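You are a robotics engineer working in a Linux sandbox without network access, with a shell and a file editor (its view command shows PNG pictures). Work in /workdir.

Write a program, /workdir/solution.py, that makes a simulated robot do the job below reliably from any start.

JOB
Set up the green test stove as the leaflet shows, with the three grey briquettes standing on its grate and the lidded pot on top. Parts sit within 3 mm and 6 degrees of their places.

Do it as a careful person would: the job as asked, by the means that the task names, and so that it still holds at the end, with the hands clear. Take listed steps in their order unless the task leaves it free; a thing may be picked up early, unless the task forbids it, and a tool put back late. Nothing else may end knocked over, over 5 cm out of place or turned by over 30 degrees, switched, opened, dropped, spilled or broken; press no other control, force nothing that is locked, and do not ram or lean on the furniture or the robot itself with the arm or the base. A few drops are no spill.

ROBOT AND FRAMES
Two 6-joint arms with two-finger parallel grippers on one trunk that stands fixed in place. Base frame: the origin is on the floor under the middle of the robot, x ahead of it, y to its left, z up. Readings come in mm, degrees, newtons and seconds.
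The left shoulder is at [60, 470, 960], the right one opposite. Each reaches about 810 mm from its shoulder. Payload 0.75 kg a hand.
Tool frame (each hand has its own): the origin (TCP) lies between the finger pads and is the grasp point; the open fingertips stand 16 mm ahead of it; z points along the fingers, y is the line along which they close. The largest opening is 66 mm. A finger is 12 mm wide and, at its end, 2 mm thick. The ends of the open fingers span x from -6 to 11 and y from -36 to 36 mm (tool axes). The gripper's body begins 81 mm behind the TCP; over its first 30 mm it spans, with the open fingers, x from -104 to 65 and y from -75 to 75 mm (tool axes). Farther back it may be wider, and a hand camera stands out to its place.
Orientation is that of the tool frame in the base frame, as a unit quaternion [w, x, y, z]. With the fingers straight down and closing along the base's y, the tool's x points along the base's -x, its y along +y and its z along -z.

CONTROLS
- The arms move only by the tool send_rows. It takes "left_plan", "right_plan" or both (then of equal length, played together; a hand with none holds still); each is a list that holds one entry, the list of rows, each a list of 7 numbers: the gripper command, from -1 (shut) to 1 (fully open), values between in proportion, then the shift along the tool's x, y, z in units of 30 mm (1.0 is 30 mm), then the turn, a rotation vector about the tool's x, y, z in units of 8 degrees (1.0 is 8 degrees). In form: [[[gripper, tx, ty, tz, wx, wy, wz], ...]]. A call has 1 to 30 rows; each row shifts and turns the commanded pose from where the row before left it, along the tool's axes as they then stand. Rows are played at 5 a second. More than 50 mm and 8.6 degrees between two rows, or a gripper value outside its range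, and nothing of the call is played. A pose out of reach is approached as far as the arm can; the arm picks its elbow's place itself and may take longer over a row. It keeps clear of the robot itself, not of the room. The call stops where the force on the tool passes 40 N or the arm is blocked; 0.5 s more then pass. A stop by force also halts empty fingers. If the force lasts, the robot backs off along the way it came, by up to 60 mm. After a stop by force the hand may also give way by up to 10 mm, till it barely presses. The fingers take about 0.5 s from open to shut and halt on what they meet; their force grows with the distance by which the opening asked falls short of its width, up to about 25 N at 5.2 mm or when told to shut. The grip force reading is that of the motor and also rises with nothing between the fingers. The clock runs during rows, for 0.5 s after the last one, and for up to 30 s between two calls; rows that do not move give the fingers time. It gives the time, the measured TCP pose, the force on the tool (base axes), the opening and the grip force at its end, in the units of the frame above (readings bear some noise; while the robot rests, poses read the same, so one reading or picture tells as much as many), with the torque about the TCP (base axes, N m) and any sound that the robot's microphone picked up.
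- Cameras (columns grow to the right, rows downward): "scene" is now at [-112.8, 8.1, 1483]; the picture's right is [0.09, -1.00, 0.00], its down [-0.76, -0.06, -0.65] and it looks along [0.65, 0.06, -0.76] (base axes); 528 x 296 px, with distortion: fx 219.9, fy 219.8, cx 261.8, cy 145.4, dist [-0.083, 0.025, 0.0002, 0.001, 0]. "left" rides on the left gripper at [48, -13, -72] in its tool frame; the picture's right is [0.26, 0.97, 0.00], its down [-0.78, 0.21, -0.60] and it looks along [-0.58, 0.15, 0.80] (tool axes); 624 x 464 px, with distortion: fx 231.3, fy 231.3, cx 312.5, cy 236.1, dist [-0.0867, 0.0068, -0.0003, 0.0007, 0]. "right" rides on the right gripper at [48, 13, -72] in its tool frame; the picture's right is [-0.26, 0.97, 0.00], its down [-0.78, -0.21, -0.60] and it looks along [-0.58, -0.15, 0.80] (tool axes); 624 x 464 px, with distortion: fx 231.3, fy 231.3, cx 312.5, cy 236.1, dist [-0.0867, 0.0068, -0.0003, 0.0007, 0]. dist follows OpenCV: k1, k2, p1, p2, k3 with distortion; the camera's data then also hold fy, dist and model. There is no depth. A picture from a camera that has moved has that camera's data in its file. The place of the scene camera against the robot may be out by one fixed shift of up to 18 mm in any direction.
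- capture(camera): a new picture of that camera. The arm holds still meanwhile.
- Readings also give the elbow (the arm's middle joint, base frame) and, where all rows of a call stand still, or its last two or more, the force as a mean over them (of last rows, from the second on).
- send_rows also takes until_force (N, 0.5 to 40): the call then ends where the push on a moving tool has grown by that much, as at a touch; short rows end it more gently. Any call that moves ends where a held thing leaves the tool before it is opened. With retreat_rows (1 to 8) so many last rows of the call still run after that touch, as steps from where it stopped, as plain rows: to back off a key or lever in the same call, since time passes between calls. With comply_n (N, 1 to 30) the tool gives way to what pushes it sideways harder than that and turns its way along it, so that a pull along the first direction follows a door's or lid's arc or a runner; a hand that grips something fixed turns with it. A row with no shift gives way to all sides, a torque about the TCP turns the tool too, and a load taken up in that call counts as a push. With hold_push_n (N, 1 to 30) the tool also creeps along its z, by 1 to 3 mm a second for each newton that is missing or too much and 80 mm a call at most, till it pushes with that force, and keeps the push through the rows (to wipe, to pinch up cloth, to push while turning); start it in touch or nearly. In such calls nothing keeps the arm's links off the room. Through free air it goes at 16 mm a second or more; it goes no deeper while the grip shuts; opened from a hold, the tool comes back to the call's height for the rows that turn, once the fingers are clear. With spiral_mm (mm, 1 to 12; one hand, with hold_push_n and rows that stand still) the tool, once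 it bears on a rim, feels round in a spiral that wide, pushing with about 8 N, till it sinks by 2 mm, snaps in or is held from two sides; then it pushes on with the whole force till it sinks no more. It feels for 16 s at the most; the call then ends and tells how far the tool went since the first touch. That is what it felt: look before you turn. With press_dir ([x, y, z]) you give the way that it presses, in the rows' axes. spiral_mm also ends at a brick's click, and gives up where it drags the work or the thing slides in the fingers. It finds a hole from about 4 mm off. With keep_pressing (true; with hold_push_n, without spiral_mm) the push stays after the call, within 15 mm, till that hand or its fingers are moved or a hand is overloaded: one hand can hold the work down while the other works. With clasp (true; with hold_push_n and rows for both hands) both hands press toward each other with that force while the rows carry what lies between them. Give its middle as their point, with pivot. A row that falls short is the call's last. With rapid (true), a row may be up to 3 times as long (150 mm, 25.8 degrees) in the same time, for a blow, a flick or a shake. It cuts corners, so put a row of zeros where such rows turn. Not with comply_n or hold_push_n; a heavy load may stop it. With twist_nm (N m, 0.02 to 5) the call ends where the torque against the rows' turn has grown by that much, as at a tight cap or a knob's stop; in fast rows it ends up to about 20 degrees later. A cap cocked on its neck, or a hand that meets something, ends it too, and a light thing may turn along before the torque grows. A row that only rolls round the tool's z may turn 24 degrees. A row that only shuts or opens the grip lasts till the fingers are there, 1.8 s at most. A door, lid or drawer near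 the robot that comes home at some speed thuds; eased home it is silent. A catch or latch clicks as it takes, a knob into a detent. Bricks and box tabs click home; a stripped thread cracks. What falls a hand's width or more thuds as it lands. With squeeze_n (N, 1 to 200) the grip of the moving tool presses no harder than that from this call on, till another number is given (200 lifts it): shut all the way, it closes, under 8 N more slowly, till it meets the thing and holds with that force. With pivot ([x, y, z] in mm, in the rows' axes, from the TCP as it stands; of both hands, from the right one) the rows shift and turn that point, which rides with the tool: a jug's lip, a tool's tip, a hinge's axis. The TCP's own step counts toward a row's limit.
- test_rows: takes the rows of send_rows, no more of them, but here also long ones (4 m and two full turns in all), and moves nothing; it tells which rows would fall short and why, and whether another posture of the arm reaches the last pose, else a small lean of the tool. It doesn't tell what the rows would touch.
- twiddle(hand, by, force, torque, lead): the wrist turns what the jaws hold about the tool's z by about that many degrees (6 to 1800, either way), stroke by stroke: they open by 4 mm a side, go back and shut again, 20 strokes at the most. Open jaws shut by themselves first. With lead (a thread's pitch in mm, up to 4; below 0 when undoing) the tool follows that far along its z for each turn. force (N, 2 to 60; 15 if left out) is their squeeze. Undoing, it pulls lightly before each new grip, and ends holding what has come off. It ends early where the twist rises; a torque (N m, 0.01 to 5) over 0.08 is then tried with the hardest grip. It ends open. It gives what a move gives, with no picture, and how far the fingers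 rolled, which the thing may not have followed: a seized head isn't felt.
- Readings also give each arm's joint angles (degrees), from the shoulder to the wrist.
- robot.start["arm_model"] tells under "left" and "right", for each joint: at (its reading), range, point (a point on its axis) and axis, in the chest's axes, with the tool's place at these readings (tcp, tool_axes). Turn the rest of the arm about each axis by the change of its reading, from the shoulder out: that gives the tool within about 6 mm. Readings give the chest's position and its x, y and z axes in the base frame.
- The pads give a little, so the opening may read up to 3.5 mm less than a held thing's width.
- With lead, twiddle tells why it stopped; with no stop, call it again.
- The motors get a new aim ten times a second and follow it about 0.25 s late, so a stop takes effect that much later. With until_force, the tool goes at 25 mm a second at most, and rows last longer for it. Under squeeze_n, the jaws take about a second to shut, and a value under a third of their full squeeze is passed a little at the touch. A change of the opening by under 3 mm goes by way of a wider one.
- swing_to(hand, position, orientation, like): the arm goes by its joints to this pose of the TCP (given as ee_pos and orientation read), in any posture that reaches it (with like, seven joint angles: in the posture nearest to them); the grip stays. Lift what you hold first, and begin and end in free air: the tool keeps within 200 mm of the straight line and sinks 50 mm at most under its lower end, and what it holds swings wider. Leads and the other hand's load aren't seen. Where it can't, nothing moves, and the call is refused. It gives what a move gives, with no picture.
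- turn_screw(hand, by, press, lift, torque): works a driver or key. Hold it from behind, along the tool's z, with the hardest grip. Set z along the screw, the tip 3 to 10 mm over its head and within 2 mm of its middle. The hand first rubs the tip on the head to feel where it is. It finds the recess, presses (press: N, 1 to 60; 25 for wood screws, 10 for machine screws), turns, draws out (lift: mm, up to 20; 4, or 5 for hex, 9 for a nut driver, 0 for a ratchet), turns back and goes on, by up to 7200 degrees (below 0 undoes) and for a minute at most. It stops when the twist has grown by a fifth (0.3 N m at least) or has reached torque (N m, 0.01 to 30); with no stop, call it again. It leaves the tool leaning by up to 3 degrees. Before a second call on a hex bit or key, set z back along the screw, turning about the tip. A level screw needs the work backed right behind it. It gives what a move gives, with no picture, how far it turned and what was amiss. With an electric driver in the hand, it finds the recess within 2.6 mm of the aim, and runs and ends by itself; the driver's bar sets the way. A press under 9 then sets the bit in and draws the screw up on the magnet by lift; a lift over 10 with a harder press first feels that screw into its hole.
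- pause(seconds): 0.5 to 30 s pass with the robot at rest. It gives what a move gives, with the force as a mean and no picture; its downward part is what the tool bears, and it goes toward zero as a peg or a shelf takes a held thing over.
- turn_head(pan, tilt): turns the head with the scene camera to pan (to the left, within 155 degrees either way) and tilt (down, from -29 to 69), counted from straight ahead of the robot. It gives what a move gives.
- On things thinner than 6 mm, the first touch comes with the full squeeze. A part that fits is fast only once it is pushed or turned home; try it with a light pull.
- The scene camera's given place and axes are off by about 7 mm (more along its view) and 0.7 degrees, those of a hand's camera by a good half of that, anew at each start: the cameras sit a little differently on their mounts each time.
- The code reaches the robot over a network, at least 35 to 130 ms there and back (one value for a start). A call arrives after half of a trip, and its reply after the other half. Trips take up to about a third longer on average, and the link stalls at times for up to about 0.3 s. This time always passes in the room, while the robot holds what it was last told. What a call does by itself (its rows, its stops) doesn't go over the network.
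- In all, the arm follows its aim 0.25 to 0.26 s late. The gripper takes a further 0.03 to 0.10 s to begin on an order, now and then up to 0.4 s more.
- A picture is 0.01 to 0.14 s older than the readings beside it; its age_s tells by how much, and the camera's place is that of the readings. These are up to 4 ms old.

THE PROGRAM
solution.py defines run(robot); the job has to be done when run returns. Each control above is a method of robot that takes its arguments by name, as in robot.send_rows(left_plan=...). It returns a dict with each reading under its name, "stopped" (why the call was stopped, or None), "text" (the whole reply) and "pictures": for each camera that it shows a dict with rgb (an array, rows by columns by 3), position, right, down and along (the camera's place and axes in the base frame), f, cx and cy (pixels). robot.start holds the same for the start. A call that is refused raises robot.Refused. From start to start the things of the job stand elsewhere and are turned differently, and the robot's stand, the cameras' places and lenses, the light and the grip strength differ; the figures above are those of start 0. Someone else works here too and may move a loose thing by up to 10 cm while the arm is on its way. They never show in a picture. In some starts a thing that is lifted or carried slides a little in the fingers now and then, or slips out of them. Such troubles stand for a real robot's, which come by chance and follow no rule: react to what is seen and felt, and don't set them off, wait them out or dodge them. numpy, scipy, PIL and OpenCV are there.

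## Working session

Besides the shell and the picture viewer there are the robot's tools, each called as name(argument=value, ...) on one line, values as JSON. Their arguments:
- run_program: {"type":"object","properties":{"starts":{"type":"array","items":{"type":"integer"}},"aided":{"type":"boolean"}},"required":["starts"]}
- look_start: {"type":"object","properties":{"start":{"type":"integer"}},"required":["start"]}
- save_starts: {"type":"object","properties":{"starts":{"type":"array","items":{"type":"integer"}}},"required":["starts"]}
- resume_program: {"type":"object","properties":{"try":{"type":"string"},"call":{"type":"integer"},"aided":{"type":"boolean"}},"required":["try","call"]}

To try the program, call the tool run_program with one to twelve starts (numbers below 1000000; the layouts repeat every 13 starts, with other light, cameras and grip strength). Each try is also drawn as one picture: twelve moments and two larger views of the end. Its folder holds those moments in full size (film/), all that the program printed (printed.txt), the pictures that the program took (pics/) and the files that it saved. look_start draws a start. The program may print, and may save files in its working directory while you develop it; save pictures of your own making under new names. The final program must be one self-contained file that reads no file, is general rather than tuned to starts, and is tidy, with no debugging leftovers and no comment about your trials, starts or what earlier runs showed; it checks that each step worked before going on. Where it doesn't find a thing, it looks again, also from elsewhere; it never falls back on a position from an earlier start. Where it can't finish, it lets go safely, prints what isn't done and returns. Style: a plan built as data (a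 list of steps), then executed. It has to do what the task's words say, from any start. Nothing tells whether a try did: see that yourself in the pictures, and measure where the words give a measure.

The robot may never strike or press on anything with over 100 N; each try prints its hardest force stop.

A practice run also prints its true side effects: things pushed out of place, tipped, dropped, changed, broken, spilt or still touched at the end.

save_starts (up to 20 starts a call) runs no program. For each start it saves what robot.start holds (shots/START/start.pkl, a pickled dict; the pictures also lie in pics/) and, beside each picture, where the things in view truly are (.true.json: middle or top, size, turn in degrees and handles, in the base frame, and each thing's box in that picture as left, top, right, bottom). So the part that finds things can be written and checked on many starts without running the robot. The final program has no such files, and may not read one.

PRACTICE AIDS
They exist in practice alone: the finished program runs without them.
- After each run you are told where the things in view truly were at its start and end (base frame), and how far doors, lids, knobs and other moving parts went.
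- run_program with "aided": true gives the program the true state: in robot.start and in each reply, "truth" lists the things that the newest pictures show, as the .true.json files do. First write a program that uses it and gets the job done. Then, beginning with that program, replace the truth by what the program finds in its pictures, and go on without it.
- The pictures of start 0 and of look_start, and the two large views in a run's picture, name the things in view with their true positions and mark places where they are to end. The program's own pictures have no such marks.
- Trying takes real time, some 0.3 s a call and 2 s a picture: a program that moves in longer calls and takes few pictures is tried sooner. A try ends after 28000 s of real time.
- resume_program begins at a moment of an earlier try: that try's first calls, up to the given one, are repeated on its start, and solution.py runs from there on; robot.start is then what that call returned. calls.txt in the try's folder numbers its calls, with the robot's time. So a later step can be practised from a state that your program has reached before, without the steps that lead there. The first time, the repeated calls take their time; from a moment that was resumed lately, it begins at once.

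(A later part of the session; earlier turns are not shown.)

```bash
cd /workdir; cat dev/p6_world.py
```

```text
# ---------------------------------------------------------------- what is where

# For each kind: how many there are, its colour family, the radius and height of that patch of colour,
# the turn after which it looks the same (0: any) and the least score at which a sighting is believed.
Look = namedtuple("Look", "count family radius height period least")
LOOKS = {"stove": Look(1, "green", 75, 50, 360, 0.25), "leaflet": Look(1, "pale", 170, 130, 360, 0.26),
         "ring": Look(1, "clay", 65, 55, 120, 0.22), "pan": Look(1, "pale", 42, 22, 360, 0.33),
         "lid": Look(1, "pale", 55, 10, 0, 0.38), "pot": Look(1, "pale", 50, 55, 180, 0.33),
         "grate": Look(1, "dark", 50, 8, 0, 0.4), "briquette": Look(3, "dark", 24, 35, 0, 0.42),
         "rest": Look(3, "dark", 16, 22, 180, 0.42)}
ON_TABLE = (15, 15, 0.3, 0.1, 0.1, 10)          # doubts: mm and degrees
PUT_DOWN = (1.5, 1.5, 0.5, 0.3, 0.3, 2)
SLID = np.array([3, 1, 3, 3, 8, 3])             # between the pads, in the tool's axes
PINCHED = np.array([0.7, 0.7, 0.2, 0.2, 0.2, 2.5])      # as the jaws shut, about the upright through the TCP
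ASTRAY = np.array([7, 7, 6, 8, 8, 8])
FALLEN = {"briquette": pose((-33, 0, 17.7), rot("y", 90)), "rest": pose((0, 20, 7.9), rot("x", 90))}
CAMERA_NOISE = (0.2, 0.2, 0.2, 0.08, 0.08, 0.08)
SURE = 28.0                                     # the lead in evidence that settles a yaw
CELL = 5.0
FIELD = np.stack(np.meshgrid(np.arange(130, 900, CELL), np.arange(-560, 860, CELL), indexing="ij"), -1)


def spread(pivot, doubt, T):
    """The covariance of a pose's twist, given doubts along and about the axes of a pivot that carries it."""
    A = np.array([gap(T, pivot @ nudged(np.eye(4), 0.01 * e) @ inv(pivot) @ T) / 0.01 for e in np.diag(doubt)])
    return A.T @ A


class Head:
    """The scene camera, with the error of its given pose."""

    DOUBT = (12, 12, 12, 0.7, 0.7, 0.7)
    side, load = "scene", None

    def __init__(self):
        self.given, self.error = np.eye(4), np.zeros(6)

    def correct(self, step):
        self.error = self.error + step

    def camera(self):
        return nudged(self.given, self.error)

    def slope(self, of):
        return np.eye(6)


class World:
    """The things' poses and the errors of arms and cameras, with their joint covariance."""

    def __init__(self, robot):
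        self.robot, self.things = robot, []
        self.upset = set()                      # the kinds of which one may have fallen over
        self.P, self.rows = np.zeros((0, 0)), {}
        self.head = Head()
        self.arms = [Arm(robot, side) for side in ("left", "right")]
        for eye in (self.head, *self.arms):
            self.reset(eye, eye.DOUBT)

    def reset(self, owner, doubt):
        if owner not in self.rows:
            self.rows[owner] = len(self.P) + np.arange(len(doubt))
            self.P = np.pad(self.P, (0, len(doubt)))
        rows = self.rows[owner]
        self.P[rows], self.P[:, rows] = 0, 0
        self.loosen(owner, doubt)

    def loosen(self, owner, doubt):
        rows = self.rows[owner][:len(doubt)]
        self.P[rows, rows] += np.square(doubt)

    def loosen_about(self, body, pivot, doubt):
        self.P[np.ix_(self.rows[body], self.rows[body])] += spread(pivot, doubt, body.T)

    def jolt(self, bodies, mm, degrees):
        """Allows for a common slide and turn of some bodies about the first of them."""
        A = np.zeros((len(self.P), 3))
        for body in bodies:
            x, y = np.radians(body.T[:2, 3] - bodies[0].T[:2, 3])
            A[self.rows[body][[0, 1, 5]]] = [(1, 0, -y), (0, 1, x), (0, 0, 1)]
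        self.P += A * np.square([mm, mm, degrees]) @ A.T

    def assembly(self):
        return [b for b in self.things if b.kind == "stove"] + [b for b in self.things if b.step]

    def doubt(self, owner):
        return np.sqrt(np.diag(self.P)[self.rows[owner]])

    def prior(self, eye, bodies):
        """How the twists of some bodies and of a camera follow from the errors, and their covariance."""
        A, noise = np.zeros((6 * len(bodies) + 6, len(self.P))), []
        for i, body in enumerate(bodies):
            if body.kind == "fingers":
                A[6 * i:6 * i + 6, self.rows[eye]] = eye.slope(eye.tool)
            else:
                A[6 * i:6 * i + 6, self.rows[body]] = np.eye(6)
            blur = body.mesh.rough * (0.4 + 0.004 * norm(body.T[:3, 3] - eye.camera()[:3, 3]))
            noise += (blur,) * 3 + (0.3, 0.3, 1.2 * blur)
        A[-6:, self.rows[eye]] = eye.slope(eye.camera)
        return A, A @ self.P @ A.T + np.diag(np.square(noise + list(CAMERA_NOISE)))

    def fuse(self, eye, view, bodies, least=0.45, learn=True):
        """Fits bodies in a picture and corrects all errors by those that match. Gives these bodies."""
        homes, start = {b: b.T for b in [*self.things, *bodies]}, view.T
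        while bodies:
            A, S = self.prior(eye, bodies)
            after = view.fit(bodies, self.things, S)
            moved = np.concatenate([gap(homes[b], b.T) for b in bodies] + [gap(eye.camera(), view.T)])
            good = [b for b in bodies if b.match > least and b.seen > 12]
            for body, T in homes.items():
                body.T = T
            if good == bodies:
                gain = np.linalg.solve(S, A @ self.P).T
                step = gain @ moved
                for owner, rows in self.rows.items():
                    owner.correct(step[rows])
                if learn:
                    self.P -= gain @ (S - after) @ gain.T
                    self.P = (self.P + self.P.T) / 2
                break
            bodies, view.T = good, start
        view.T = eye.camera()
        self.carry()
        return bodies

    def carry(self):
        for arm in self.arms:
            if arm.load:
                arm.load.T = arm.camera() @ arm.hold

    def picture(self, eye):
        """A new picture, with the camera where it is believed to be and the hand masked out."""
        view = View(self.robot.capture(camera=eye.side)["pictures"][eye.side])
        if eye is self.head:
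            eye.given = view.T
        else:
            eye.q = joints(eye.side, view.T @ inv(eye.nominal))
            self.loosen(eye, 0.012 * math.sqrt(eye.travel) * np.array([0.4, 0.5, 0.5, 1, 1, 1]))
            eye.travel = 0.0
            view.T = eye.camera()
            self.carry()
            if eye.checks and eye.opening > 60:
                eye.checks -= 1
                self.fuse(eye, view, [Body("fingers", eye.tool(), finger_mesh(eye.opening, FINGER[:3]))], 0.3)
            view.free[view.silhouette(hand_mesh(eye.opening), eye.tool(), 4)] = 0
        view.T = eye.camera()
        return view

    def look(self, eye):
        """Takes a picture and learns from it. Gives the picture and the things that were where they should be."""
        view = self.picture(eye)
        for body in self.things:
            body.match, body.seen = 0.0, 0
        if eye.load:
            self.track(eye, view)
        near = [b for b in self.things if not b.held and (eye is self.head or view.distance(b) < 520)]
        edges = [e for e in view.edges(near, self.things) if len(e.points) > 15]
        shown = [e.body for e in edges]
        if edges and min(view.leeway(e, self.prior(eye, [e.body])[1]) for e in edges) > 4:
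            view.T = inv(view.search(shown, self.things, view.T, self.prior(eye, [])[1])) @ view.T
            self.fuse(eye, view, shown, learn=False)
        voters = [b for b in shown if not b.sure or b.votes is not None and self.lies_about(b) and view.distance(b) < 260]
        for body in self.fuse(eye, view, shown, 0.35, learn=False) if voters else ():
            if body in voters:
                self.vote(view, body)
        return view, self.fuse(eye, view, shown)

    def track(self, arm, view):
        """Follows a load that slides in the fingers. A slide that a later picture does not bear out is taken back."""
        load = arm.load

        def match(hold):
            load.T = view.T @ hold
            view.rate([load], self.things)
            return load.match

        load.T = view.T @ max((arm.first_hold, arm.hold), key=match)
        load.lost = not self.refit(view, load, arm.tool(), SLID)
        arm.hold = inv(view.T) @ load.T

    def refit(self, view, body, pivot, doubt):
        """Seeks a body round its pose and moves it if it then suits the picture clearly better. Tells whether it suits."""
        view.rate([body], self.things)
        home, camera, seen = body.T, view.T, body.seen
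        best = (max(body.match + 0.25 * body.mesh.rough, 0.52), home)
        for width in (0, 1, 2.5) if body.match < 0.8 and seen > 12 else ():
            body.T = home
            if width:
                body.T = view.search([body], self.things, pivot, spread(pivot, width * doubt, pivot)) @ home
            view.fit([body], self.things, block_diag(spread(pivot, 0.4 * doubt, body.T), 1e-6 * np.eye(6)))
            view.T = camera
            unlikely = 0.025 * norm(gap(np.eye(4), inv(pivot) @ body.T @ inv(home) @ pivot) / doubt) ** 2
            best = max(best, (body.match * (body.seen > 0.5 * seen) - unlikely, body.T), key=lambda entry: entry[0])
        body.T = best[1]
        view.rate([body], self.things)
        return body.match > 0.4 or seen <= 12

    def vote(self, view, body):
        """Turns a nearly round thing to the yaw that all pictures so far speak for."""
        period = LOOKS[body.kind].period
        yaws = wrap(np.arange(0, period, 2.5), period)
        votes = body.votes + view.evidence(body, self.things, yaws)
        best = votes.argmax()
        if abs(yaws[best]) > 3 or not body.sure:
            body.T, votes = nudged(body.T, (0, 0, 0, 0, 0, yaws[best])), np.roll(votes, -best)
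            self.loosen(body, (0, 0, 0, 0, 0, 3))
        body.votes = np.maximum(votes - votes.max(), -1.2 * SURE)
        body.sure = body.votes[np.abs(yaws) > 10].max() < -SURE

    def sightings(self, view, kind, others):
        """Poses at which a kind of thing seems to be on the table, best first."""
        look, colours = LOOKS[kind], view.colours()
        stances = [np.eye(4), FALLEN[kind]] if kind in self.upset & set(FALLEN) else [np.eye(4)]
        unexplained = colours[look.family].copy()
        for body in others:
            unexplained &= ~view.silhouette(body.mesh, body.T, 1)
        rays = view.rays(np.dstack([FIELD, np.full(FIELD.shape[:2], TABLE_Z + look.height)]))
        shown = view.shows(rays)
        patch, table = (view.sample(m.astype(np.float32), rays) * shown for m in (unexplained, colours["table"]))
        narrow, wide = 0.65 * look.radius / CELL, 1.4 * look.radius / CELL + 2
        blob = cv2.GaussianBlur(patch, (0, 0), narrow) - cv2.GaussianBlur(patch, (0, 0), wide)
        blob *= np.minimum(cv2.GaussianBlur(table, (0, 0), wide) / (0.45 - look.radius / 500), 1) ** 2
        found = []
        for _ in range(4 * look.count + 1):
            if blob.max() < 0.02:
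                break
            x, y = FIELD[np.unravel_index(blob.argmax(), blob.shape)]
            blob *= np.linalg.norm(FIELD - (x, y), axis=2) > 1.3 * look.radius
            for stance in stances:
                body = Body(kind, flat(x, y, TABLE_Z) @ stance)
                period = look.period if stance[2, 2] > 0.99 else 360
                body.T = view.scan(body, others, 12 + 0.5 * look.radius, np.arange(0, period or 1, min(15, 700 / look.radius)))[1]
                camera = view.T
                view.fit([body], others, np.diag(np.square([4, 4, 0.3, 0.1, 0.1, 6, 0.3, 0.3, 2, 0.1, 0.1, 0.1])))
                view.T = camera
                edge = view.edges([body], others)[0]
                whole = len(view.edges([body], anywhere=True)[0].points)
                if len(edge.points) > max(12, 0.4 * whole):
                    found.append((body.match * view.scores(edge, body.T[None], 1)[0], body.T))
        return [T for score, T in sorted(found, key=lambda entry: -entry[0]) if score > look.least]

    def of_kind(self, kind):
        return [b for b in self.things if b.kind == kind]

    def lies_about(self, body):
        """Whether a body is a part that is on the table, and not in or on the stove."""
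        return (body.kind not in ("stove", "leaflet") and not body.held and body.T[2, 3] < TABLE_Z + 25
                and all(norm(body.T[:3, 3] - stove.T[:3, 3]) > 85 for stove in self.of_kind("stove")))

    def missing(self):
        return tuple(kind for kind, look in LOOKS.items() if len(self.of_kind(kind)) < look.count)

    def forget(self, body):
        self.things.remove(body)
        self.upset.add(body.kind)

    def census(self, view, kinds=tuple(LOOKS)):
        """Adds the things that are missing, as far as a picture shows them."""
        for kind in [k for k in self.missing() if k in kinds]:
            for T in self.sightings(view, kind, self.things):
                middles = [apply(b.T, (0, 0, 20)) for b in self.things]
                if kind in self.missing() and all(norm(middle - apply(T, (0, 0, 20))) > 22 for middle in middles):
                    body = Body(kind, T)
                    self.things.append(body)
                    self.reset(body, ON_TABLE)
                    if kind in ("stove", "ring", "pot"):
                        body.votes, body.sure = 0.0, False
                        self.vote(view, body)

    def relocate(self, eye, view):
        """Seeks the stove, with all that is on it, far round its old place."""
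        group = self.assembly()
        homes = [b.T for b in group]
        motion = view.search(group, self.things, group[0].T, np.diag(np.square((45, 45, 0, 0, 0, 12))))
        for body in group:
            body.T = motion @ body.T
        self.jolt(group, 5, 8)
        group[0].lost = group[0] not in self.fuse(eye, view, group, 0.5)
        for body, home in zip(group, homes):
            body.T = home if group[0].lost else body.T

    def bare(self, view):
        """For each cell of the field: how far the table reaches round it with nothing on it but known parts."""
        table = view.colours()["table"]
        for body in self.things:
            if body.kind != "leaflet":
                table |= view.silhouette(body.mesh, body.T, 2)
        rays = view.rays(np.dstack([FIELD, np.full(FIELD.shape[:2], TABLE_Z)]))
        table = (view.sample(table.astype(np.float32), rays) > 0.4) & view.shows(rays)
        table = cv2.morphologyEx(np.pad(table, 6).astype(np.uint8), cv2.MORPH_CLOSE, np.ones((4, 4), np.uint8))
        return CELL * cv2.distanceTransform(table, cv2.DIST_L2, 5)[6:-6, 6:-6]

    def footing(self):
        """The same for the area that the things stand round, which alone is sure to be the table's top and not its side."""
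        feet = [apply(b.T, 0.5 * b.mesh.quads.reshape(-1, 3))[:, :2] for b in self.things if tilt_of(b.T) < 45]
        hull = cv2.convexHull(np.round((np.concatenate(feet) - FIELD[0, 0])[:, ::-1] / CELL).astype(np.int32))
        return 2.5 * CELL * cv2.distanceTransform(cv2.fillConvexPoly(np.zeros(FIELD.shape[:2], np.uint8), hull, 1), cv2.DIST_L2, 5)
```

```bash
cd /workdir; cat dev/p7_clear.py
```

```text
# ---------------------------------------------------------------- keeping clear

def tube(r0, r1, z0, z1):
    """The distance of points from an upright tube, or a cylinder if r0 is 0."""
    r0 = r0 or -r1
    return lambda p: outside(np.abs(np.stack([np.hypot(p[:, 0], p[:, 1]) - (r0 + r1) / 2, p[:, 2] - (z0 + z1) / 2], 1))
                             - ((r1 - r0) / 2, (z1 - z0) / 2))


def box(low, high, T=np.eye(4)):
    """The distance of points from a box."""
    return lambda p: outside(np.abs(apply(inv(T), p) - np.add(low, high) / 2) - np.subtract(high, low) / 2)


def outside(excess):
    return np.linalg.norm(np.maximum(excess, 0), axis=1) + np.minimum(excess.max(1), 0)


SOLIDS = {
    "stove": [tube(53.4, 75, 0, RIM_Z + 1), tube(0, 75, 0, LEDGE_Z)],
    "ring": [tube(55.6, 65.3, 0, RING_H)],
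    "pot": [tube(55, 57, 0, POT_H), tube(0, 57, 0, 3), box((56, -15, 41), (76.5, 15, 48.5)), box((-76.5, -15, 41), (-56, 15, 48.5))],
    "pan": [box((-34, -38, 0), (34, 69.5, 28.3)), box((-6.3, -70, 8), (6.3, -38, 26))],
    "grate": [tube(0, 52, 0, GRATE_T), tube(0, 6.2, 0, 47.3)],
    "briquette": [tube(0, 18, 0, 66)],
    "rest": [box((-19, -8, 20), (19, 8, REST_H)), box((-14.5, -8, 0), (14.5, 8, 20))],
    "lid": [tube(0, 59, 0, 10), tube(0, 35, 0, 15), tube(0, 12, 0, 37)],
    "leaflet": [box((-6, -214, 0), (12, 214, 313), pose((-96.5, 0, 0), rot("y", 30.2))), box((-100, -214, 0), (100, 214, 4)),
                box((RIDGE_X, -214, 0), (100, 214, 235))],
}


def skin(quads, spacing, margin):
    """Balls (x, y, z, radius) spread over some quads."""
    points = []
    for a, b, c, d in quads:
        u, v = (np.linspace(0, 1, 2 + int(max(norm(e), norm(f)) / spacing * 2)) for e, f in ((b - a, c - d), (d - a, c - b)))
        points.append(np.linspace(a + np.outer(u, b - a), d + np.outer(u, c - d), len(v)).reshape(-1, 3))
    points = np.concatenate(points)
    points = points[np.unique(np.round(points / spacing), axis=0, return_index=True)[1]]
    return np.c_[points, np.full(len(points), margin)]


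BALLS = {kind: skin(mesh.quads, 14, 4) for kind, mesh in MESH.items() if kind != "leaflet"}
FINGER_BALLS = np.array([(x, y, z, 1.5 + (16 - z) / 30) for upper, lower in zip(FINGER, FINGER[1:])
                         for z, a, b, inner, outer in np.linspace(upper, lower, 1 + int((upper[0] - lower[0]) / 7), endpoint=False)
                         for x in np.linspace(a, b, 4) for y in (inner, outer)])
BODY_BALLS = np.r_[skin(Mesh(block(-28, 28, -75, 75, -115, -81, IRON), block(28, 65, -32, 32, -100, -70, IRON),
                             block(-110, -28, -40, 40, -165, -95, IRON)).quads, 17, 10),
                   [(0, 0, z, 48) for z in (-130, -155, -180, -205)]]
TRUNK_CORNER = (168, 848)               # x and z of the trunk's upper front edge, with the margin that the robot keeps
FOREARM_BALLS = np.array([(0, 0, z, 48) for z in range(-270, 1, 27)])


def placed(balls, T):
    """Balls carried to a pose or to each pose of a stack, as one list."""
    centres = apply(T, balls[:, :3]).reshape(-1, 3)
    return np.c_[centres, np.resize(balls[:, 3], len(centres))]


def arm_balls(arm, q, opening):
    frames, finger = arm.frames(q), FINGER_BALLS + (0, opening / 2, 0, 0)
    return np.r_[placed(np.r_[finger, finger * (1, -1, 1, 1), BODY_BALLS], frames[5]), placed(FOREARM_BALLS, frames[3])]


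def room(balls, kind, T):
    """The least gap, up to 40 mm, between some balls and a thing."""
    size = 340 if kind == "leaflet" else 105
    near = balls[((balls[:, :3] - T[:3, 3]) ** 2).sum(1) < (balls[:, 3] + size + 40) ** 2]
    local = apply(inv(T), near[:, :3])
    return min((solid(local) - near[:, 3]).min(initial=40) for solid in SOLIDS[kind])


def headroom(arm, balls):
    """The least gap between some balls and the table or the robot's trunk."""
    beyond = balls[:, [0, 2]] - arm.error[[6, 8]] - TRUNK_CORNER
    return (np.minimum(balls[:, 2] - TABLE_Z, outside(beyond)) - balls[:, 3]).min()


def raised(arm, q, height, thrift):
    """A pose that holds the hand higher, drawn in as far as reach demands, or by thrift mm for each unit of strain saved."""
    T, pulls = shifted(arm.frames(q)[5], (0, 0, height)), np.arange(0, 260, 10)
    poses = nudged(T, np.outer(pulls, np.r_[unit((SHOULDER[arm.side] - T[:3, 3]) * (1, 1, 0)), 0, 0, 0]))
    options = arm.solve(poses)
    cost = pulls + thrift * np.where(np.abs(options - q).max(1) < 70, strain(options, arm.weight()), np.inf)
    return poses[cost.argmin()] if np.isfinite(cost.min()) else arm.frames(q)[5]


def route(arm, goal, things, ready):
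    """A path of joint angles to a goal that keeps the arm and its load clear: up as far as need be, across, and down."""
    def gaps(q):
        balls = arm_balls(arm, q, arm.opening)
        if arm.load:
            balls = np.r_[balls, placed(BALLS[arm.load.kind], arm.frames(q)[5] @ arm.grasp())]
        return np.array([headroom(arm, balls) - 12] + [room(balls, b.kind, b.T) for b in things if not b.held])

    def climbs(q):
        """Straight ways up that come no nearer to anything, each with its cost."""
        here, ways = gaps(q), [(0.0, np.array([q]))]
        for height, thrift in product((45, 100, 180), (40, 0.1)):
            way = np.r_[[q], arm.line(raised(arm, q, height, thrift), 35, arm.frames(q)[5])]
            if np.isfinite(way).all() and (gaps(way) > np.minimum(0.4 * here, here - 2)).all():
                ways.append((height / 40 + strain(way[-1], arm.weight()), way))
        return ways

    options = sorted(product(climbs(arm.q), climbs(goal)), key=lambda pair: pair[0][0] + pair[1][0])
    for wanted, between, ((_, up), (_, down)) in product((14, 5), ([], [ready]), options):
        stops = [up[-1], *between, down[-1]]
        if gaps(np.array(stops)).min() >= wanted:
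            across = np.concatenate([arm.arc(b, a) for a, b in zip(stops, stops[1:])])
            if gaps(np.r_[across, (across[1:] + across[:-1]) / 2]).min() >= wanted:
                return np.r_[up[1:], across, down[::-1][1:]]
    raise Trouble(f"there is no clear way for the {arm.side} arm")


# ---------------------------------------------------------------- choosing arm and grip

Grip = namedtuple("Grip", "T width opening cost")       # the tool's pose in the thing's frame, and the jaws shut and open
Move = namedtuple("Move", "cost thing arm grip turn site blockers sweep")
PAD_X, LET_GO = 2.5, 11.0                               # the pads' middle in the tool's frame; the jaws open by this much
BLOCKED, RELAYED = 12.0, 5.0                            # costs of first setting a part aside, and of putting it down on the way
HOPELESS = 80.0                                         # no move is tried at a higher cost


def grips(point, heading, pitches, width, opening, easy_pitch, cost=0.0):
    return [Grip(pose(point, pointing(heading, pitch)) @ pose((-PAD_X, 0, 0)), width, opening, cost + (pitch / easy_pitch) ** 2)
            for pitch in pitches]


def wall_grips(radius, rim, angles, *details):
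    """Pinches of a round wall at the angles of its flats. The farther the fingers lean, the less deep they may reach."""
    depths = {-30: 12, -20: 14, -10: 15, 0: 15, 10: 15, 20: 15, 30: 14, 35: 13, 40: 11, 45: 9, 50: 7, 55: 5, 60: 2}
    return [grip._replace(T=grip.T @ pose((0, 0, -6))) for pitch, depth in depths.items() for a in angles for side in (90, -90)
            for grip in grips(rot("z", a) @ (radius, 0, rim - depth), a + side, [pitch], *details)]


def fallen_grips(kind, point, heading, *jaws):
    """Grips for a part that lies on its side, with the front of the pads at a point above the table."""
    return [grip._replace(T=inv(FALLEN[kind]) @ grip.T @ pose((0, 0, -10))) for turn in (0, 180)
            for grip in grips(point, heading + turn, (-50, -40, -30, -15, 0, 15, 30, 40, 50), *jaws, 90, 5)]


GRIPS = {
    "pan": grips((0, -60, 23), 90, range(20, 56, 5), 12.6, 30, 45) + grips((0, -60, 23), 90, range(-10, 16, 5), 12.6, 30, 45, 1.5),
    "grate": grips((0, 0, 38), 0, range(-20, 51, 10), 12.4, 34, 35),
    "briquette": grips((0, 0, 54), 0, range(-20, 71, 10), 35.4, 54, 35) + fallen_grips("briquette", (13, 0, 13.5), 0, 35.4, 54),
    "ring": wall_grips(RING_MID, RING_H, range(110, 191, 20), 9.7, 25, 15),
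    "rest": (grips((0, 0, 42), 0, range(-30, 61, 10), 15.8, 34, 35) + grips((0, 0, 42), 90, range(-30, 61, 10), 38, 56, 35, 2)
             + fallen_grips("rest", (0, -14.5, 12), 90, 37.5, 56) + fallen_grips("rest", (9, 0, 12), 0, 40, 58)),
    "pot": wall_grips(56, POT_H, np.arange(33.75, 150, 22.5), 2, 25, 22) + grips((71, 0, 51), 180, range(25, 66, 10), 30, 48, 35, 3),
    "lid": grips((0, 0, 35), 0, range(-20, 61, 10), 22, 44, 35),
}


def symmetries(kind):
    return turns("z", np.arange(0, 360, LOOKS[kind].period or 15))


def upward(*heights):
    return [flat(0, 0, z) for z in heights]


class Site:
    """A place for a thing, on the table or on another thing. The stops on the way in are poses relative to that place:
    those of the approach lie in free air, those of the insertion may touch, and the last of them lies beyond the place."""

    def __init__(self, place, base=None, step=None):
        self.place, self.base, self.step = place, base, step
        vertical = [inv(place) @ T @ place for T in upward(85, 45, 16, 2, -2.5)]
        self.way = WAYS[step.kind] if step else Way(vertical[:3], vertical[3:], 3.5, (0, 0, 0), np.inf, np.inf)

    def at(self, stop=np.eye(4)):
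        return (self.base.T if self.base else np.eye(4)) @ self.place @ stop


class Visit:
    """For one arm at one site of a thing: the cost of each grip at each equivalent turn, refined on demand."""

    def __init__(self, arm, thing, site, things, placing, options=None):
        self.arm, self.kind, self.site, self.placing = arm, thing.kind, site, placing
        self.lenience = 2.0 if options else 0.0     # with the thing in hand, the margins may be used
        self.others, self.grips = [b for b in things if b is not thing], options or GRIPS[thing.kind]
        self.stops, self.checked = site.at(np.array(site.way.approach + site.way.insertion[:-1])), {}
        self.q = arm.solve(self.stops @ symmetries(self.kind)[:, None] @ np.array([g.T for g in self.grips])[:, None, None])
        self.cost = strain(self.q, LOADS[self.kind]).max(-1) + np.where(np.abs(np.diff(self.q, axis=2)).max((2, 3)) < 45, 0, np.inf)
        if not placing:                             # on the way up, weight and friction add up toward the stop on force
            self.cost += 2.5 * np.fmax(drag(self.q, LOADS[self.kind]).max(-1) - 29, 0) * (LOADS[self.kind] / HEAVY) ** 2
        for q in arm.mishaps:
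            self.cost += 2.5 * np.exp(-np.nan_to_num(np.abs(self.q[:, :, -1] - q).max(-1) / 14) ** 2)

    def refine(self, g, k):
        """Adds the cost of nearness to other things. Loose parts in the way are noted; anything else forbids it."""
        hand = arm_balls(self.arm, self.q[g, k], self.grips[g].width + LET_GO if self.placing else self.grips[g].opening)
        both = np.r_[hand, placed(BALLS[self.kind], self.stops)] if self.placing else hand
        blockers = []
        if headroom(self.arm, hand) + self.lenience < 0 or not self.placing and room(hand, self.kind, self.site.at()) < 0:
            self.cost[g, k] = np.inf
        for body in self.others:
            loose = body.kind in GRIPS and not body.step
            space = room(both if loose or not self.site.base else hand, body.kind, body.T) + self.lenience
            blockers += [body] * bool(loose and space < 0)
            self.cost[g, k] += (4 if body.kind == "leaflet" else 1.5) * math.exp(-space / 8) if space >= 0 else BLOCKED if loose else np.inf
        self.checked[g, k] = blockers, both

    def best_turn(self, g, limit):
        """The cheapest turn for a grip, refined as far as it may cost less than the limit."""
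        while True:
            k = int(self.cost[g].argmin())
            if (g, k) in self.checked or self.cost[g, k] >= limit:
                return k
            self.refine(g, k)


def best_move(thing, starts, goals, limit):
    """The cheapest move, given visits of the same arms to its start and its goal; None if it costs more than limit."""
    best = None
    for start, goal in zip(starts, goals):
        holds = np.array([grip.cost for grip in start.grips]) * (2.2 if goal.site.step else 1)     # fitting needs a good hold
        least = start.cost.min(1) + goal.cost.min(1) + holds
        for g in np.argsort(least):
            if least[g] >= limit:
                break
            j = goal.best_turn(g, limit - holds[g] - start.cost[g].min())
            spent = holds[g] + goal.cost[g, j]
            i = start.best_turn(g, limit - spent)
            if spent + start.cost[g, i] < limit:
                limit, first, last = spent + start.cost[g, i], start.checked[g, i], goal.checked[g, j]
                best = Move(limit, thing, start.arm, start.grips[g], symmetries(thing.kind)[i], goal.site,
                            first[0] + last[0], np.r_[first[1], last[1]])
    return best


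def held_turn(arm, site, things):
    """The cost at which an arm can put its load at a site as it holds it, and the best equivalent turn for that."""
    visit = Visit(arm, arm.load, site, things, True, [Grip(inv(arm.grasp()), arm.opening, None, 0)])
    k = visit.best_turn(0, np.inf)
    return visit.cost[0, k] if (0, k) in visit.checked and not visit.checked[0, k][0] else np.inf, symmetries(arm.load.kind)[k]


class Planner:
    """Chooses the next move: straight to the goal, by way of a bare spot, or of a part that is in the way."""

    def __init__(self, arms, things, bare):
        self.arms, self.things, self.bare = arms, things, bare

    def visits(self, thing, site, placing):
        return [Visit(arm, thing, site, self.things, placing) for arm in self.arms]

    def spots(self, thing, near, keep_out=np.zeros((0, 4)), most=14, lying=False):
        """Sites on the bare table, nearest to a point first."""
        stance, period = (FALLEN[thing.kind], 360) if lying else (np.eye(4), LOOKS[thing.kind].period)
        radius = np.linalg.norm(placed(BALLS[thing.kind], stance)[:, :2], axis=1).max()
        cells, count = FIELD[self.bare > (0.6 if thing.kind == "pan" else 1) * radius + 6], 0
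        while len(cells) and count < most:
            x, y = cells[np.linalg.norm(cells - near, axis=1).argmin()]
            poses = [flat(x, y, TABLE_Z, yaw) @ stance for yaw in np.arange(0, period or 1, 30)]
            poses = [T for T in poses if all(room(placed(BALLS[thing.kind], T), b.kind, b.T) > 8 for b in self.things if b is not thing)
                     and room(keep_out, thing.kind, T) > 10]
            cells = cells[np.linalg.norm(cells - (x, y), axis=1) > (30 if poses else 12)]
            count += bool(poses)
            yield from map(Site, poses)

    def relay(self, thing, spots, goals, limit):
        """The first of two moves that bring a thing to its goal by way of one of some spots, with the cost of both."""
        starts, best = self.visits(thing, Site(thing.T), False), None
        for spot in spots:
            second = best_move(thing, self.visits(thing, spot, False), goals, limit - RELAYED)
            first = second and best_move(thing, starts, self.visits(thing, spot, True), limit - RELAYED - second.cost)
            if first:
                limit = first.cost + second.cost + RELAYED
                best = first._replace(cost=limit, blockers=first.blockers + second.blockers, sweep=np.r_[first.sweep, second.sweep])
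        return best

    def set_down(self, arm):
        """A spot on the table for what an arm holds."""
        def cost(spot):
            return held_turn(arm, spot, self.things)[0] + norm(spot.at()[:2, 3] - arm.load.T[:2, 3]) / 150

        best = min(self.spots(arm.load, arm.load.T[:2, 3], most=40), key=cost, default=None)
        if not best or np.isinf(cost(best)):
            raise Trouble(f"there is no place to put the {arm.load.kind} down")
        return best

    def aside(self, thing, keep_out=np.zeros((0, 4)), depth=3):
        """A move that takes a thing out of the way, or first what is in its own way."""
        starts, best = self.visits(thing, Site(thing.T), False), None
        for spot in self.spots(thing, thing.T[:2, 3], keep_out):
            best = best_move(thing, starts, self.visits(thing, spot, True), best.cost - 0.3 if best else HOPELESS) or best
        return self.unblocked(best, thing, depth - 1)

    def unblocked(self, move, thing, depth):
        if not move or move.blockers and not depth:
            raise Trouble(f"no way was found to move the {thing.kind}")
        return self.aside(move.blockers[0], move.sweep, depth) if move.blockers else move

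    def next_move(self, candidates, site):
        best, goals = None, {thing: self.visits(thing, site, True) for thing in candidates}
        for thing in sorted(candidates, key=lambda b: b.T[1, 3]):
            limit = best.cost - RELAYED if best else HOPELESS
            best = best_move(thing, self.visits(thing, Site(thing.T), False), goals[thing], limit) or best
        middle = (site.at()[0, 3] - 130, 0)
        for thing in candidates:
            if not best or best.cost > RELAYED + 3:
                best = self.relay(thing, self.spots(thing, middle), goals[thing], best.cost if best else HOPELESS) or best
        for thing in [b for b in candidates if tilt_of(b.T) > 45]:      # it may have to be laid elsewhere before it can be stood up
            for spot in self.spots(thing, middle, most=4):
                best = best or self.relay(thing, self.spots(thing, middle, most=4, lying=True), self.visits(thing, spot, True), HOPELESS)
        return self.unblocked(best, candidates[0], 3)
```

```bash
cd /workdir; cat dev/p5_arm.py; cat dev/p4_kin.py; cat dev/tail.py
```

```text
# ---------------------------------------------------------------- driving an arm

WEIGHTS = np.array([0.00166, 0.00127, 0.0009])      # at elbow, wrist and TCP: degrees of shoulder sag per mm of lever
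LOADS = {"pan": 0.00046, "grate": 0.00078, "briquette": 0.00018, "ring": 0.0013, "rest": 0.0005, "pot": 0.00035, "lid": 0.0001}
SOFTNESS = np.array([0, 1, 0.7, 3.0, 2.0, 0])      # of each joint, against the shoulder
FRICTION = np.array([0.13, 0.42, 0.29, 0.1, 0.1, 0.16])    # degrees by which each joint trails its command
SLIP = 0.12                                                 # degrees of motion over which that builds up


class Trouble(Exception):
    """A move did not go as meant; the step is taken up again from what can be seen."""


class Stopped(Trouble):
    """The robot cut a move short."""


def eased(n):
    t = np.arange(1, n + 1) / n
    return t * t * (3 - 2 * t)


class Arm:
    """One arm: where it truly is for given readings, and what to command so that it gets to given readings."""

    DOUBT = (0.7, 0.7, 0.7, 3.5, 3, 3.5, 6, 6, 3, 2, 2, 2, 0.25, 0.25, 0.25)

    def __init__(self, robot, side):
        self.robot, self.side = robot, side
        self.error = np.zeros(15)               # joint zeros, shift of the base, twist of the camera on its mount
        self.nominal = inv(self.reading(robot.start)) @ View(robot.start["pictures"][side]).T
        self.checks = 3                         # pictures in which the fingers are yet to be fitted
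        self.aim = None                         # the commanded pose, where it is known
        self.lean, self.trim = np.zeros(6), np.zeros(6)
        self.grip, self.travel = 1.0, 0.0
        self.load = None                        # the thing held
        self.hold = self.first_hold = None      # its pose as the camera has it: now, and when it was gripped
        self.width, self.dropped = 0.0, False   # the opening at which it was gripped, and whether it has slipped out
        self.awkward = False                    # whether it would not go in as it is held
        self.mishaps = []                       # joint angles at which the present step went wrong
        self.trail = []                         # joint angles on the way into a tight place
        self.note(robot.start)

    def reading(self, reply):
        w, x, y, z = reply[self.side + "_orientation"]
        return pose(reply[self.side + "_ee_pos"], Rotation.from_quat([x, y, z, w]).as_matrix())

    def note(self, reply):
        self.q = joints(self.side, self.reading(reply))
        self.opening = reply[self.side + "_opening"]

    def correct(self, step):
        self.error = self.error + step

    def tool(self, error=None):
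        """The true pose of the TCP."""
        error = self.error if error is None else error
        return shifted(links(self.side, self.q + error[:6])[-1], error[6:9])

    def frames(self, q):
        """The true poses of the links for joint readings or a stack of them."""
        return [shifted(T, self.error[6:9]) for T in links(self.side, q + self.error[:6])]

    def camera(self, error=None):
        error = self.error if error is None else error
        return self.tool(error) @ nudged(self.nominal, error[9:])

    def grasp(self):
        """The pose of the load in the tool's frame."""
        return nudged(self.nominal, self.error[9:]) @ self.hold

    def weight(self):
        return LOADS[self.load.kind] if self.load else 0.0

    def slope(self, of):
        """How the pose of the tool or the camera changes with each of the arm's errors."""
        here = of()
        return np.array([gap(here, of(self.error + 0.01 * e)) / 0.01 for e in np.eye(15)]).T

    def solve(self, T):
        """The joint readings at which the TCP truly has this pose (or stack of poses)."""
        return joints(self.side, shifted(T, -self.error[6:9])) - self.error[:6]

    def command(self, q):
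        """The pose to ask for so that the joints come to q in spite of gravity and friction."""
        frames = np.array(links(self.side, q))
        weights, centres, sag = WEIGHTS, frames[[2, 4, 5], :3, 3], np.zeros(6)
        if self.load:
            weights, centres = np.r_[weights, self.weight()], np.r_[centres, apply(frames[5] @ self.grasp(), [(0, 0, 20)])]
        for j, column in ((1, 1), (2, 1), (3, 2), (4, 1)):
            moment = np.cross(centres - frames[j, :3, 3], (0, 0, -1)) @ frames[j, :3, column]
            sag[j] = SOFTNESS[j] * (weights * moment)[(j > 1) + (j > 2):].sum()
        band = FRICTION + 0.52 * np.abs(sag) * (0, 1, 0, 0, 0, 0)
        return links(self.side, q - sag + band * self.lean + self.trim)[-1]

    def sync(self):
        self.lean = np.zeros(6)
        self.aim = self.command(self.q)
        x, y, z, w = Rotation.from_matrix(self.aim[:3, :3]).as_quat().tolist()
        try:
            self.note(self.robot.swing_to(hand=self.side, position=self.aim[:3, 3].tolist(), orientation=[w, x, y, z]))
        except self.robot.Refused:
            self.aim = links(self.side, self.q)[-1]

    def play(self, poses):
        """Sends rows that lead the commanded pose through these poses."""
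        rows = []
        for T in poses:
            whole = gap(self.aim, T)
            parts = max(1, math.ceil(norm(whole[:3]) / 45), math.ceil(norm(whole[3:]) / 8))
            for _ in range(parts):
                R = self.aim[:3, :3].T
                rows.append([self.grip, *(R @ whole[:3] / parts / 30).tolist(), *(R @ whole[3:] / parts / 8).tolist()])
                self.aim = nudged(self.aim, whole / parts)
        for first in range(0, len(rows), 30):
            try:
                reply = self.robot.send_rows(**{self.side + "_plan": [rows[first:first + 30]]})
                self.note(reply)
            except self.robot.Refused as refusal:
                reply = {"stopped": str(refusal)}
            self.dropped = bool(self.load) and (self.opening < 0.5 * self.width or "left the tool" in str(reply["stopped"]))
            if reply["stopped"] or self.dropped:
                self.aim = None
                if self.dropped:
                    raise Trouble(f"the {self.load.kind} slipped out")
                raise Stopped(f"the {self.side} arm {reply['stopped']}")

    def lead(self, start, path):
        """Leads the joints' aim from a start along a path."""
        if not np.isfinite(path).all():
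            raise Trouble(f"the way leads out of the {self.side} arm's reach")
        if self.aim is None:
            self.sync()
        path, poses = np.r_[[start], path], []
        for i in range(int(len(path) == 2), len(path)):
            ahead = path[min(i + 2, len(path) - 1)] - path[max(i - 1, 0)]
            self.lean = np.clip(ahead / SLIP + self.lean * (len(path) > 2), -1, 1)
            poses.append(self.command(path[i]))
        self.lean[1] = 0                        # else the shoulder creeps on
        self.travel += np.abs(np.diff(path, axis=0)).max(1).sum()
        self.play(poses + [poses[-1], self.command(path[-1])])

    def follow(self, path, free=True):
        """Goes along a path, and on after a stop that mere friction explains. What is missed in free air trims later commands."""
        for left in (3, 2, 1, 0):
            try:
                self.lead(self.q, path)
                break
            except Stopped:
                if not left or drag(self.q, self.weight()) < 24:
                    raise
                path = path[np.abs(path - self.q).max(1).argmin():]
        if free:
            self.trim = np.clip(self.trim + 0.2 * np.clip(path[-1] - self.q, -0.6, 0.6), -1.5, 1.5)

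    def line(self, T, step=20.0, start=None):
        """Joint angles along the straight way to a pose, with a soft start and end."""
        start = self.tool() if start is None else start
        whole = gap(start, T)
        n = max(2, math.ceil(1.5 * max(norm(whole[:3]), 4 * norm(whole[3:])) / step))
        return self.solve(nudged(start, eased(n)[:, None] * whole))

    def arc(self, q, start=None):
        """Joint angles that change evenly up to q, with a soft start and end."""
        start = self.q if start is None else start
        n = max(2, math.ceil(1.5 * np.abs((q - start) / (4, 4, 5, 7, 7, 8)).max()))
        return start + eased(n)[:, None] * (q - start)

    def settle(self, T, within, point=(0, 0, 0), tries=4):
        """Goes to a pose and corrects till a point of the tool lies sideways within so many mm of its aim."""
        for _ in range(tries):
            far = norm(gap(self.tool(), T)) > 4
            if not far and norm((apply(self.tool(), point) - apply(T, point)) * (1, 1, 0.5)) < within:
                break
            self.follow(self.line(T, 12) if far else self.solve(T)[None])

    def back_out(self, keep=0):
        """Retraces the way into a tight place, up to its stop of this number."""
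        stops, self.trail = [self.q, *self.trail[keep:][::-1]], self.trail[:keep]
        if len(stops) > 1:
            self.follow(np.concatenate([self.arc(b, a) for a, b in zip(stops, stops[1:])]), False)

    def relax(self):
        """The command that leaves the joints at rest where they are."""
        if self.aim is None:
            self.sync()
        self.lean = np.zeros(6)
        return self.command(self.q)

    def jaws(self, opening):
        rest = self.relax()
        self.play([rest])
        self.grip = float(np.clip(opening / 33 - 1, -1, 1))
        self.play([rest] * 3)


# ---------------------------------------------------------------- the arm's geometry

UPPER, CRANK, FORE, WRIST = 300.0, 59.5, 300.0, 199.7
SHOULDER = {"left": np.array([60.0, 470.0, 960.0]), "right": np.array([60.0, -470.0, 960.0])}
JOINT_LOW = np.array([-170, -95, 24, -150, 10, -170])
JOINT_HIGH = np.array([170, 71.3, 165, 150, 120, 170])
HEAVY = 0.0013                  # a load near the payload, in degrees of shoulder sag per mm of lever


def turns(axis, degrees, offset=(0, 0, 0)):
    """Poses turned about y or z by an angle or by each of an array of angles."""
    c, s = np.cos(np.radians(degrees)), np.sin(np.radians(degrees))
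    a, b = (0, 1) if axis == "z" else (2, 0)
    T = np.tile(pose(offset), np.shape(degrees) + (1, 1))
    T[..., a, a], T[..., a, b], T[..., b, a], T[..., b, b] = c, -s, s, c
    return T


def links(side, q):
    """The frames after each joint, the last of them at the TCP."""
    T, frames = pose(SHOULDER[side]), []
    offsets = [(0, 0, 0), (0, 0, 0), (CRANK, 0, UPPER), (0, 0, FORE), (0, 0, 0), (0, 0, WRIST)]
    for axis, angle, offset in zip("zyyzyz", np.moveaxis(q, -1, 0), offsets):
        T = T @ turns(axis, angle, offset)
        frames.append(T)
    return frames


def joints(side, T):
    """The joint angles (elbow up) for a pose or a stack of poses; NaN where it is out of reach."""
    R = T[..., :3, :3]
    w = T[..., :3, 3] - WRIST * R[..., :, 2] - SHOULDER[side]
    out, upper, crank = np.hypot(w[..., 0], w[..., 1]), math.hypot(UPPER, CRANK), math.atan2(CRANK, UPPER)
    cos = (out ** 2 + w[..., 2] ** 2 - upper ** 2 - FORE ** 2) / (2 * upper * FORE)
    bend = np.arccos(np.where(np.abs(cos) <= 1, cos, np.nan))
    lean = np.arctan2(out, w[..., 2]) - np.arctan2(FORE * np.sin(bend), upper + FORE * np.cos(bend))
    q1, q2, q3 = np.degrees([np.arctan2(w[..., 1], w[..., 0]), lean - crank, bend + crank])
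    W = np.swapaxes(turns("z", q1) @ turns("y", q2 + q3), -1, -2)[..., :3, :3] @ R
    wrist = np.degrees([np.arctan2(W[..., 1, 2], W[..., 0, 2]), np.arccos(np.clip(W[..., 2, 2], -1, 1)),
                        np.arctan2(W[..., 2, 1], -W[..., 2, 0])])
    return np.stack([q1, q2, q3, *wrist], -1)


def drag(q, weight=0.0):
    """The force (N) that the joints' friction reads as; it grows with the load and as the elbow straightens."""
    return (17.5 + 8000 * weight) / np.sin(np.radians(np.clip(q[..., 2] - 11.2, 10, 90)))


def strain(q, weight=0.0):
    """A cost that grows as joints near their limits and the arm stretches, and is infinite out of reach."""
    room = np.nan_to_num(np.minimum(q - JOINT_LOW, JOINT_HIGH - q), nan=-1)
    cost = 3 * (np.maximum(1 - room / (20, 18, 22, 60, 20, 50), 0) ** 2).sum(-1) + ((q[..., 3] / 90) ** 2 + (q[..., 5] / 250) ** 2)
    cost += (np.maximum(drag(q, weight) - 23, 0) / 6.5) ** 2 * (1 + (weight / HEAVY) ** 2)
    return np.where(room.min(-1) > 2, cost, np.inf)


def pointing(heading, pitch=0.0):
    """Fingers down, then leant by pitch so that they point toward the heading; they close across it."""
    return rot("z", heading) @ rot("y", -pitch) @ np.diag([-1.0, 1.0, -1.0])


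# ================= development only =================
import pickle, time, traceback, json, os
np.set_printoptions(precision=1, suppress=True, linewidth=200)
CONF = __CONF__
DIAG, SNAPS, TAP = [], [], {}
KIND = {'silver ash pan':'pan','black grate':'grate','grey test briquette':'briquette','clay fire ring':'ring','black pot rest':'rest','silver test pot':'pot','silver pot lid':'lid','green stove body':'stove'}
def D(*a): DIAG.append('%4d %4.0f ' % (TAP['r'].n, TAP['r'].t) + ' '.join(str(x) for x in a))
class Tap:
    def __init__(s, r): s.r, s.start, s.Refused, s.n, s.t, s.last, s.truth = r, r.start, r.Refused, 0, 0, r.start, []
    def __getattr__(s, name):
        f = getattr(s.r, name)
        def g(**k):
            s.n += 1; out = f(**k); s.t = out.get('t', s.t)
            if 'left_opening' in out: s.last = out
            if name == 'capture': s.truth = out.get('truth', [])
            if name == 'capture' and s.n < 12 and k['camera'] == 'scene': D('NAMES', sorted({t['name'] for t in s.truth if t['name'] not in KIND}))
            if out.get('stopped'): D('STOPPED', out['stopped'][:75], [round(out[h + '_joint angles'][3]) for h in ('left', 'right')])
            if 'sound' in out and out['sound']: D('SOUND', out['sound'])
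            return out
        return g
class Pick(pickle.Pickler):
    def persistent_id(s, o):
        if isinstance(o, Tap): return ('robot', 0)
        if isinstance(o, Mesh): return ('mesh', [k for k, m in MESH.items() if m is o][0])
        if isinstance(o, Step): return ('step', [i for i, p in enumerate(PLAN) if p is o][0])
        if isinstance(o, type) and o.__name__ in ('Job', 'World', 'Arm', 'Head', 'Body', 'Grip', 'Site'): return ('cls', o.__name__)
class Unpick(pickle.Unpickler):
    def persistent_load(s, p): return TAP['r'] if p[0] == 'robot' else MESH[p[1]] if p[0] == 'mesh' else PLAN[p[1]] if p[0] == 'step' else globals()[p[1]]
def freeze(o):
    import io; b = io.BytesIO(); Pick(b).dump(o); return b.getvalue()
def thaw(b):
    import io; return Unpick(io.BytesIO(b)).load()
def wrapm(cls, name, before=None, after=None):
    if not hasattr(cls, name): return
    f = getattr(cls, name)
    def g(self, *a, **k):
        c = before(self, *a, **k) if before else None
        r = f(self, *a, **k)
        if after: after(self, r, c, *a, **k)
        return r
    setattr(cls, name, g)
def truth_of(b):
    c = [t for t in TAP['r'].truth if KIND.get(t['name']) == b.kind]
    return min(c, key=lambda t: norm(np.array(t['centre']) - b.T[:3, 3])) if c else None
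def after_look(w, r, c, eye):
    SNAPS.append((TAP['r'].n, eye.side, c, freeze(w), TAP['r'].truth))
    o = ' '.join('%s%.0f' % (b.kind[:2].upper() if b.held else b.kind[:2], 100 * b.match) + ('' if b in r[1] or b.held and not b.lost else '!') for b in w.things if b.seen > 15)
    known = TAP.setdefault('known', [])
    for t in TAP['r'].truth:
        held = any(a.load and a.load.kind == KIND.get(t['name']) and norm(a.load.T[:3, 3] - t['centre']) < 70 for a in w.arms)
        if not held and not any(n == t['name'] and norm(np.subtract(p, t['centre'])) < 2.5 for n, p in known):
            if any(n == t['name'] for n, p in known) and not any(b.kind == KIND.get(t['name']) and norm((apply(b.T, (0, 0, t['size'][2] / 2)) - t['centre'])) < 16 and t['tilt'] < 3 for b in w.things if b.kind != 'stove') and TAP['r'].t > 45: D('TRUTH', t['name'], t['centre'], t['yaw'], 'tilt', t['tilt'])
            known.append((t['name'], t['centre']))
    if eye.load:
        g = gap(TAP['g0'], eye.grasp()); t = truth_of(eye.load)
        o += ' | slid %s tilt %.1f' % (g, tilt_of(eye.load.T)) + (' true %s' % t['tilt'] if t else '')
        if 'site' in TAP: o += ' off %s' % (inv(TAP['site'].at()) @ eye.load.T)[:3, 3]
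    D('  look', eye.side, o)
def after_jaws(a, r, c, opening, **k):
    D('  jaws %.0f -> %.1f' % (opening, a.opening))
wrapm(Job, 'lift', lambda j, a: TAP.update(g0=a.grasp()))
def after_lead(a, r, c, start, path):
    if a.load and TAP.get('inserting'):
        at = lambda T: (inv(TAP['site'].at()) @ T @ a.grasp())[:3, 3]
        D('    aim', at(a.frames(path[-1])[5]), 'at', at(a.tool()), 'q', a.q[1:3].round())
wrapm(Arm, 'lead', None, after_lead)
def after_follow(a, r, c, path, free=True, **k):
    if not free: pass
    elif a.load and free and 'site' not in TAP:
        p = a.command(a.q); LOADS[a.load.kind] += 1e-4; s = gap(a.command(a.q), p)[2]; LOADS[a.load.kind] -= 1e-4
        D('  weight', a.load.kind, '%.1f' % (1e4 * LOADS[a.load.kind] + gap(a.frames(path[-1])[5], a.tool())[2] / s))
    elif CONF.get('moves') and norm(gap(a.frames(path[-1])[5], a.tool())[:3]) > 3: D('  moved', len(path), 'miss', gap(a.frames(path[-1])[5], a.tool()))
def before_pick(j, m):
    TAP['move'] = m; TAP.pop('site', None)
    D('PICK', m.thing.kind, m.thing.T[:3, 3], m.arm.side, 'pitch %.0f w %.0f cost %.1f' % (tilt_of(m.grip.T @ np.diag([1, 1, -1, 1])), m.grip.width, m.cost), 'to', 'goal' if m.site.step else m.site.at()[:3, 3])
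def before_put(j, arm, site): TAP['site'] = site; return arm.load
def after_put(j, r, b, arm, site):
    t, o = truth_of(b), ''
    if t and site.base and truth_of(site.base):
        u = truth_of(site.base); T = lambda t: flat(*t['centre'][:2], t['foot_top_z'][0], t['yaw'])
        B = T(u) @ flat(0, 0, 0, yaw_of(site.base.T) - u['yaw'] - wrap(yaw_of(site.base.T) - u['yaw'], LOOKS[site.base.kind].period))
        o = 'true %s tilt %s' % (np.array(misfit(Body(b.kind, T(t)), B @ site.place)), t['tilt'])
        x = -arm.tool()[:3, 0] * (1, 1, 0); x = unit(x); H = np.array([x[:2], (-x[1], x[0])])
        o += ' fwd/left bel %s true %s' % (H @ (b.T - site.at())[:2, 3], H @ (T(t) - B @ site.place)[:2, 3])
    D('PUT', b.kind, np.array(misfit(b, site.at())), o)
def before_step(j, *a):
    TAP['inserting'] = 0
    if not any(x.load for x in j.world.arms): TAP['saves'][TAP['r'].n] = freeze(j)
    D('STEP', a[0].words) if TAP.get('step') is not a[0] else D('  again')
    TAP['step'] = a[0]
    if CONF.get('until') and a[0].kind == CONF['until']: raise KeyboardInterrupt
_init = Trouble.__init__
Trouble.__init__ = lambda s, *a: (_init(s, *a), D('TROUBLE', *a))[0]
wrapm(World, 'look', lambda w, eye: freeze(w), after_look); wrapm(Arm, 'jaws', None, after_jaws); wrapm(Arm, 'follow', None, after_follow)
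wrapm(World, 'census', lambda w, *a: list(w.things), lambda w, r, c, *a: [b for b in w.things if b not in c] and D('  found', ' '.join('%s(%.0f,%.0f,%.0f%s)' % (b.kind[:2], *b.T[:2, 3], yaw_of(b.T), ',lying' if tilt_of(b.T) > 20 else '') for b in w.things if b not in c), 'missing', w.missing()))
wrapm(World, 'vote', lambda w, v, b: (b.sure, yaw_of(b.T)), lambda w, r, c, v, b: (c[0] != b.sure or b.sure and abs(wrap(c[1] - yaw_of(b.T), 360)) > 1) and D('  sure' if b.sure else '  unsure', b.kind, '%.0f' % yaw_of(b.T)))
wrapm(Job, 'insert', lambda *a: TAP.update(inserting=1), lambda j, r, c, arm, site, poses: (TAP.update(inserting=0), D('  insert', arm.load.kind if site.step else 'table', r, (inv(site.at()) @ arm.tool() @ arm.grasp())[:3, 3]))); wrapm(Job, 'pick', before_pick); wrapm(Job, 'put', before_put, after_put); wrapm(Job, 'recover', before_step); wrapm(Job, 'regain', lambda j, b: D('REGAIN', b.kind, b.T[:3, 3])); wrapm(World, 'forget', lambda w, b: D('FORGET', b.kind, b.T[:3, 3], '%.2f' % b.match, b.seen))
_run = run
def run(robot):
    TAP['r'] = r = Tap(robot); TAP['saves'] = {}; t0 = time.time()
    try:
        if CONF.get('resume'):
            folder, call = CONF['resume']; r.n = call
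            job = thaw(pickle.load(open('/workdir/runs/%s/log.pkl' % folder, 'rb'))[1][call])
            job.attempts, job.in_vain, job.footing = Counter(), Counter(), getattr(job, 'footing', None)
            Job.__new__ = lambda cls, *a: job if a else object.__new__(cls)
            Job.__init__ = Job.survey = lambda s, *a: None
        _run(r)
    except KeyboardInterrupt:
        pass
    except Exception:
        DIAG.append(traceback.format_exc()[-500:]); print('CRASH', traceback.format_exc()[-80:])
    D('END %.0f s real, %.0f s cpu' % (time.time() - t0, time.process_time()))
    open('diag.txt', 'w').write('\n'.join(DIAG) + '\n'); pickle.dump((SNAPS, TAP['saves']), open('log.pkl', 'wb'))
```

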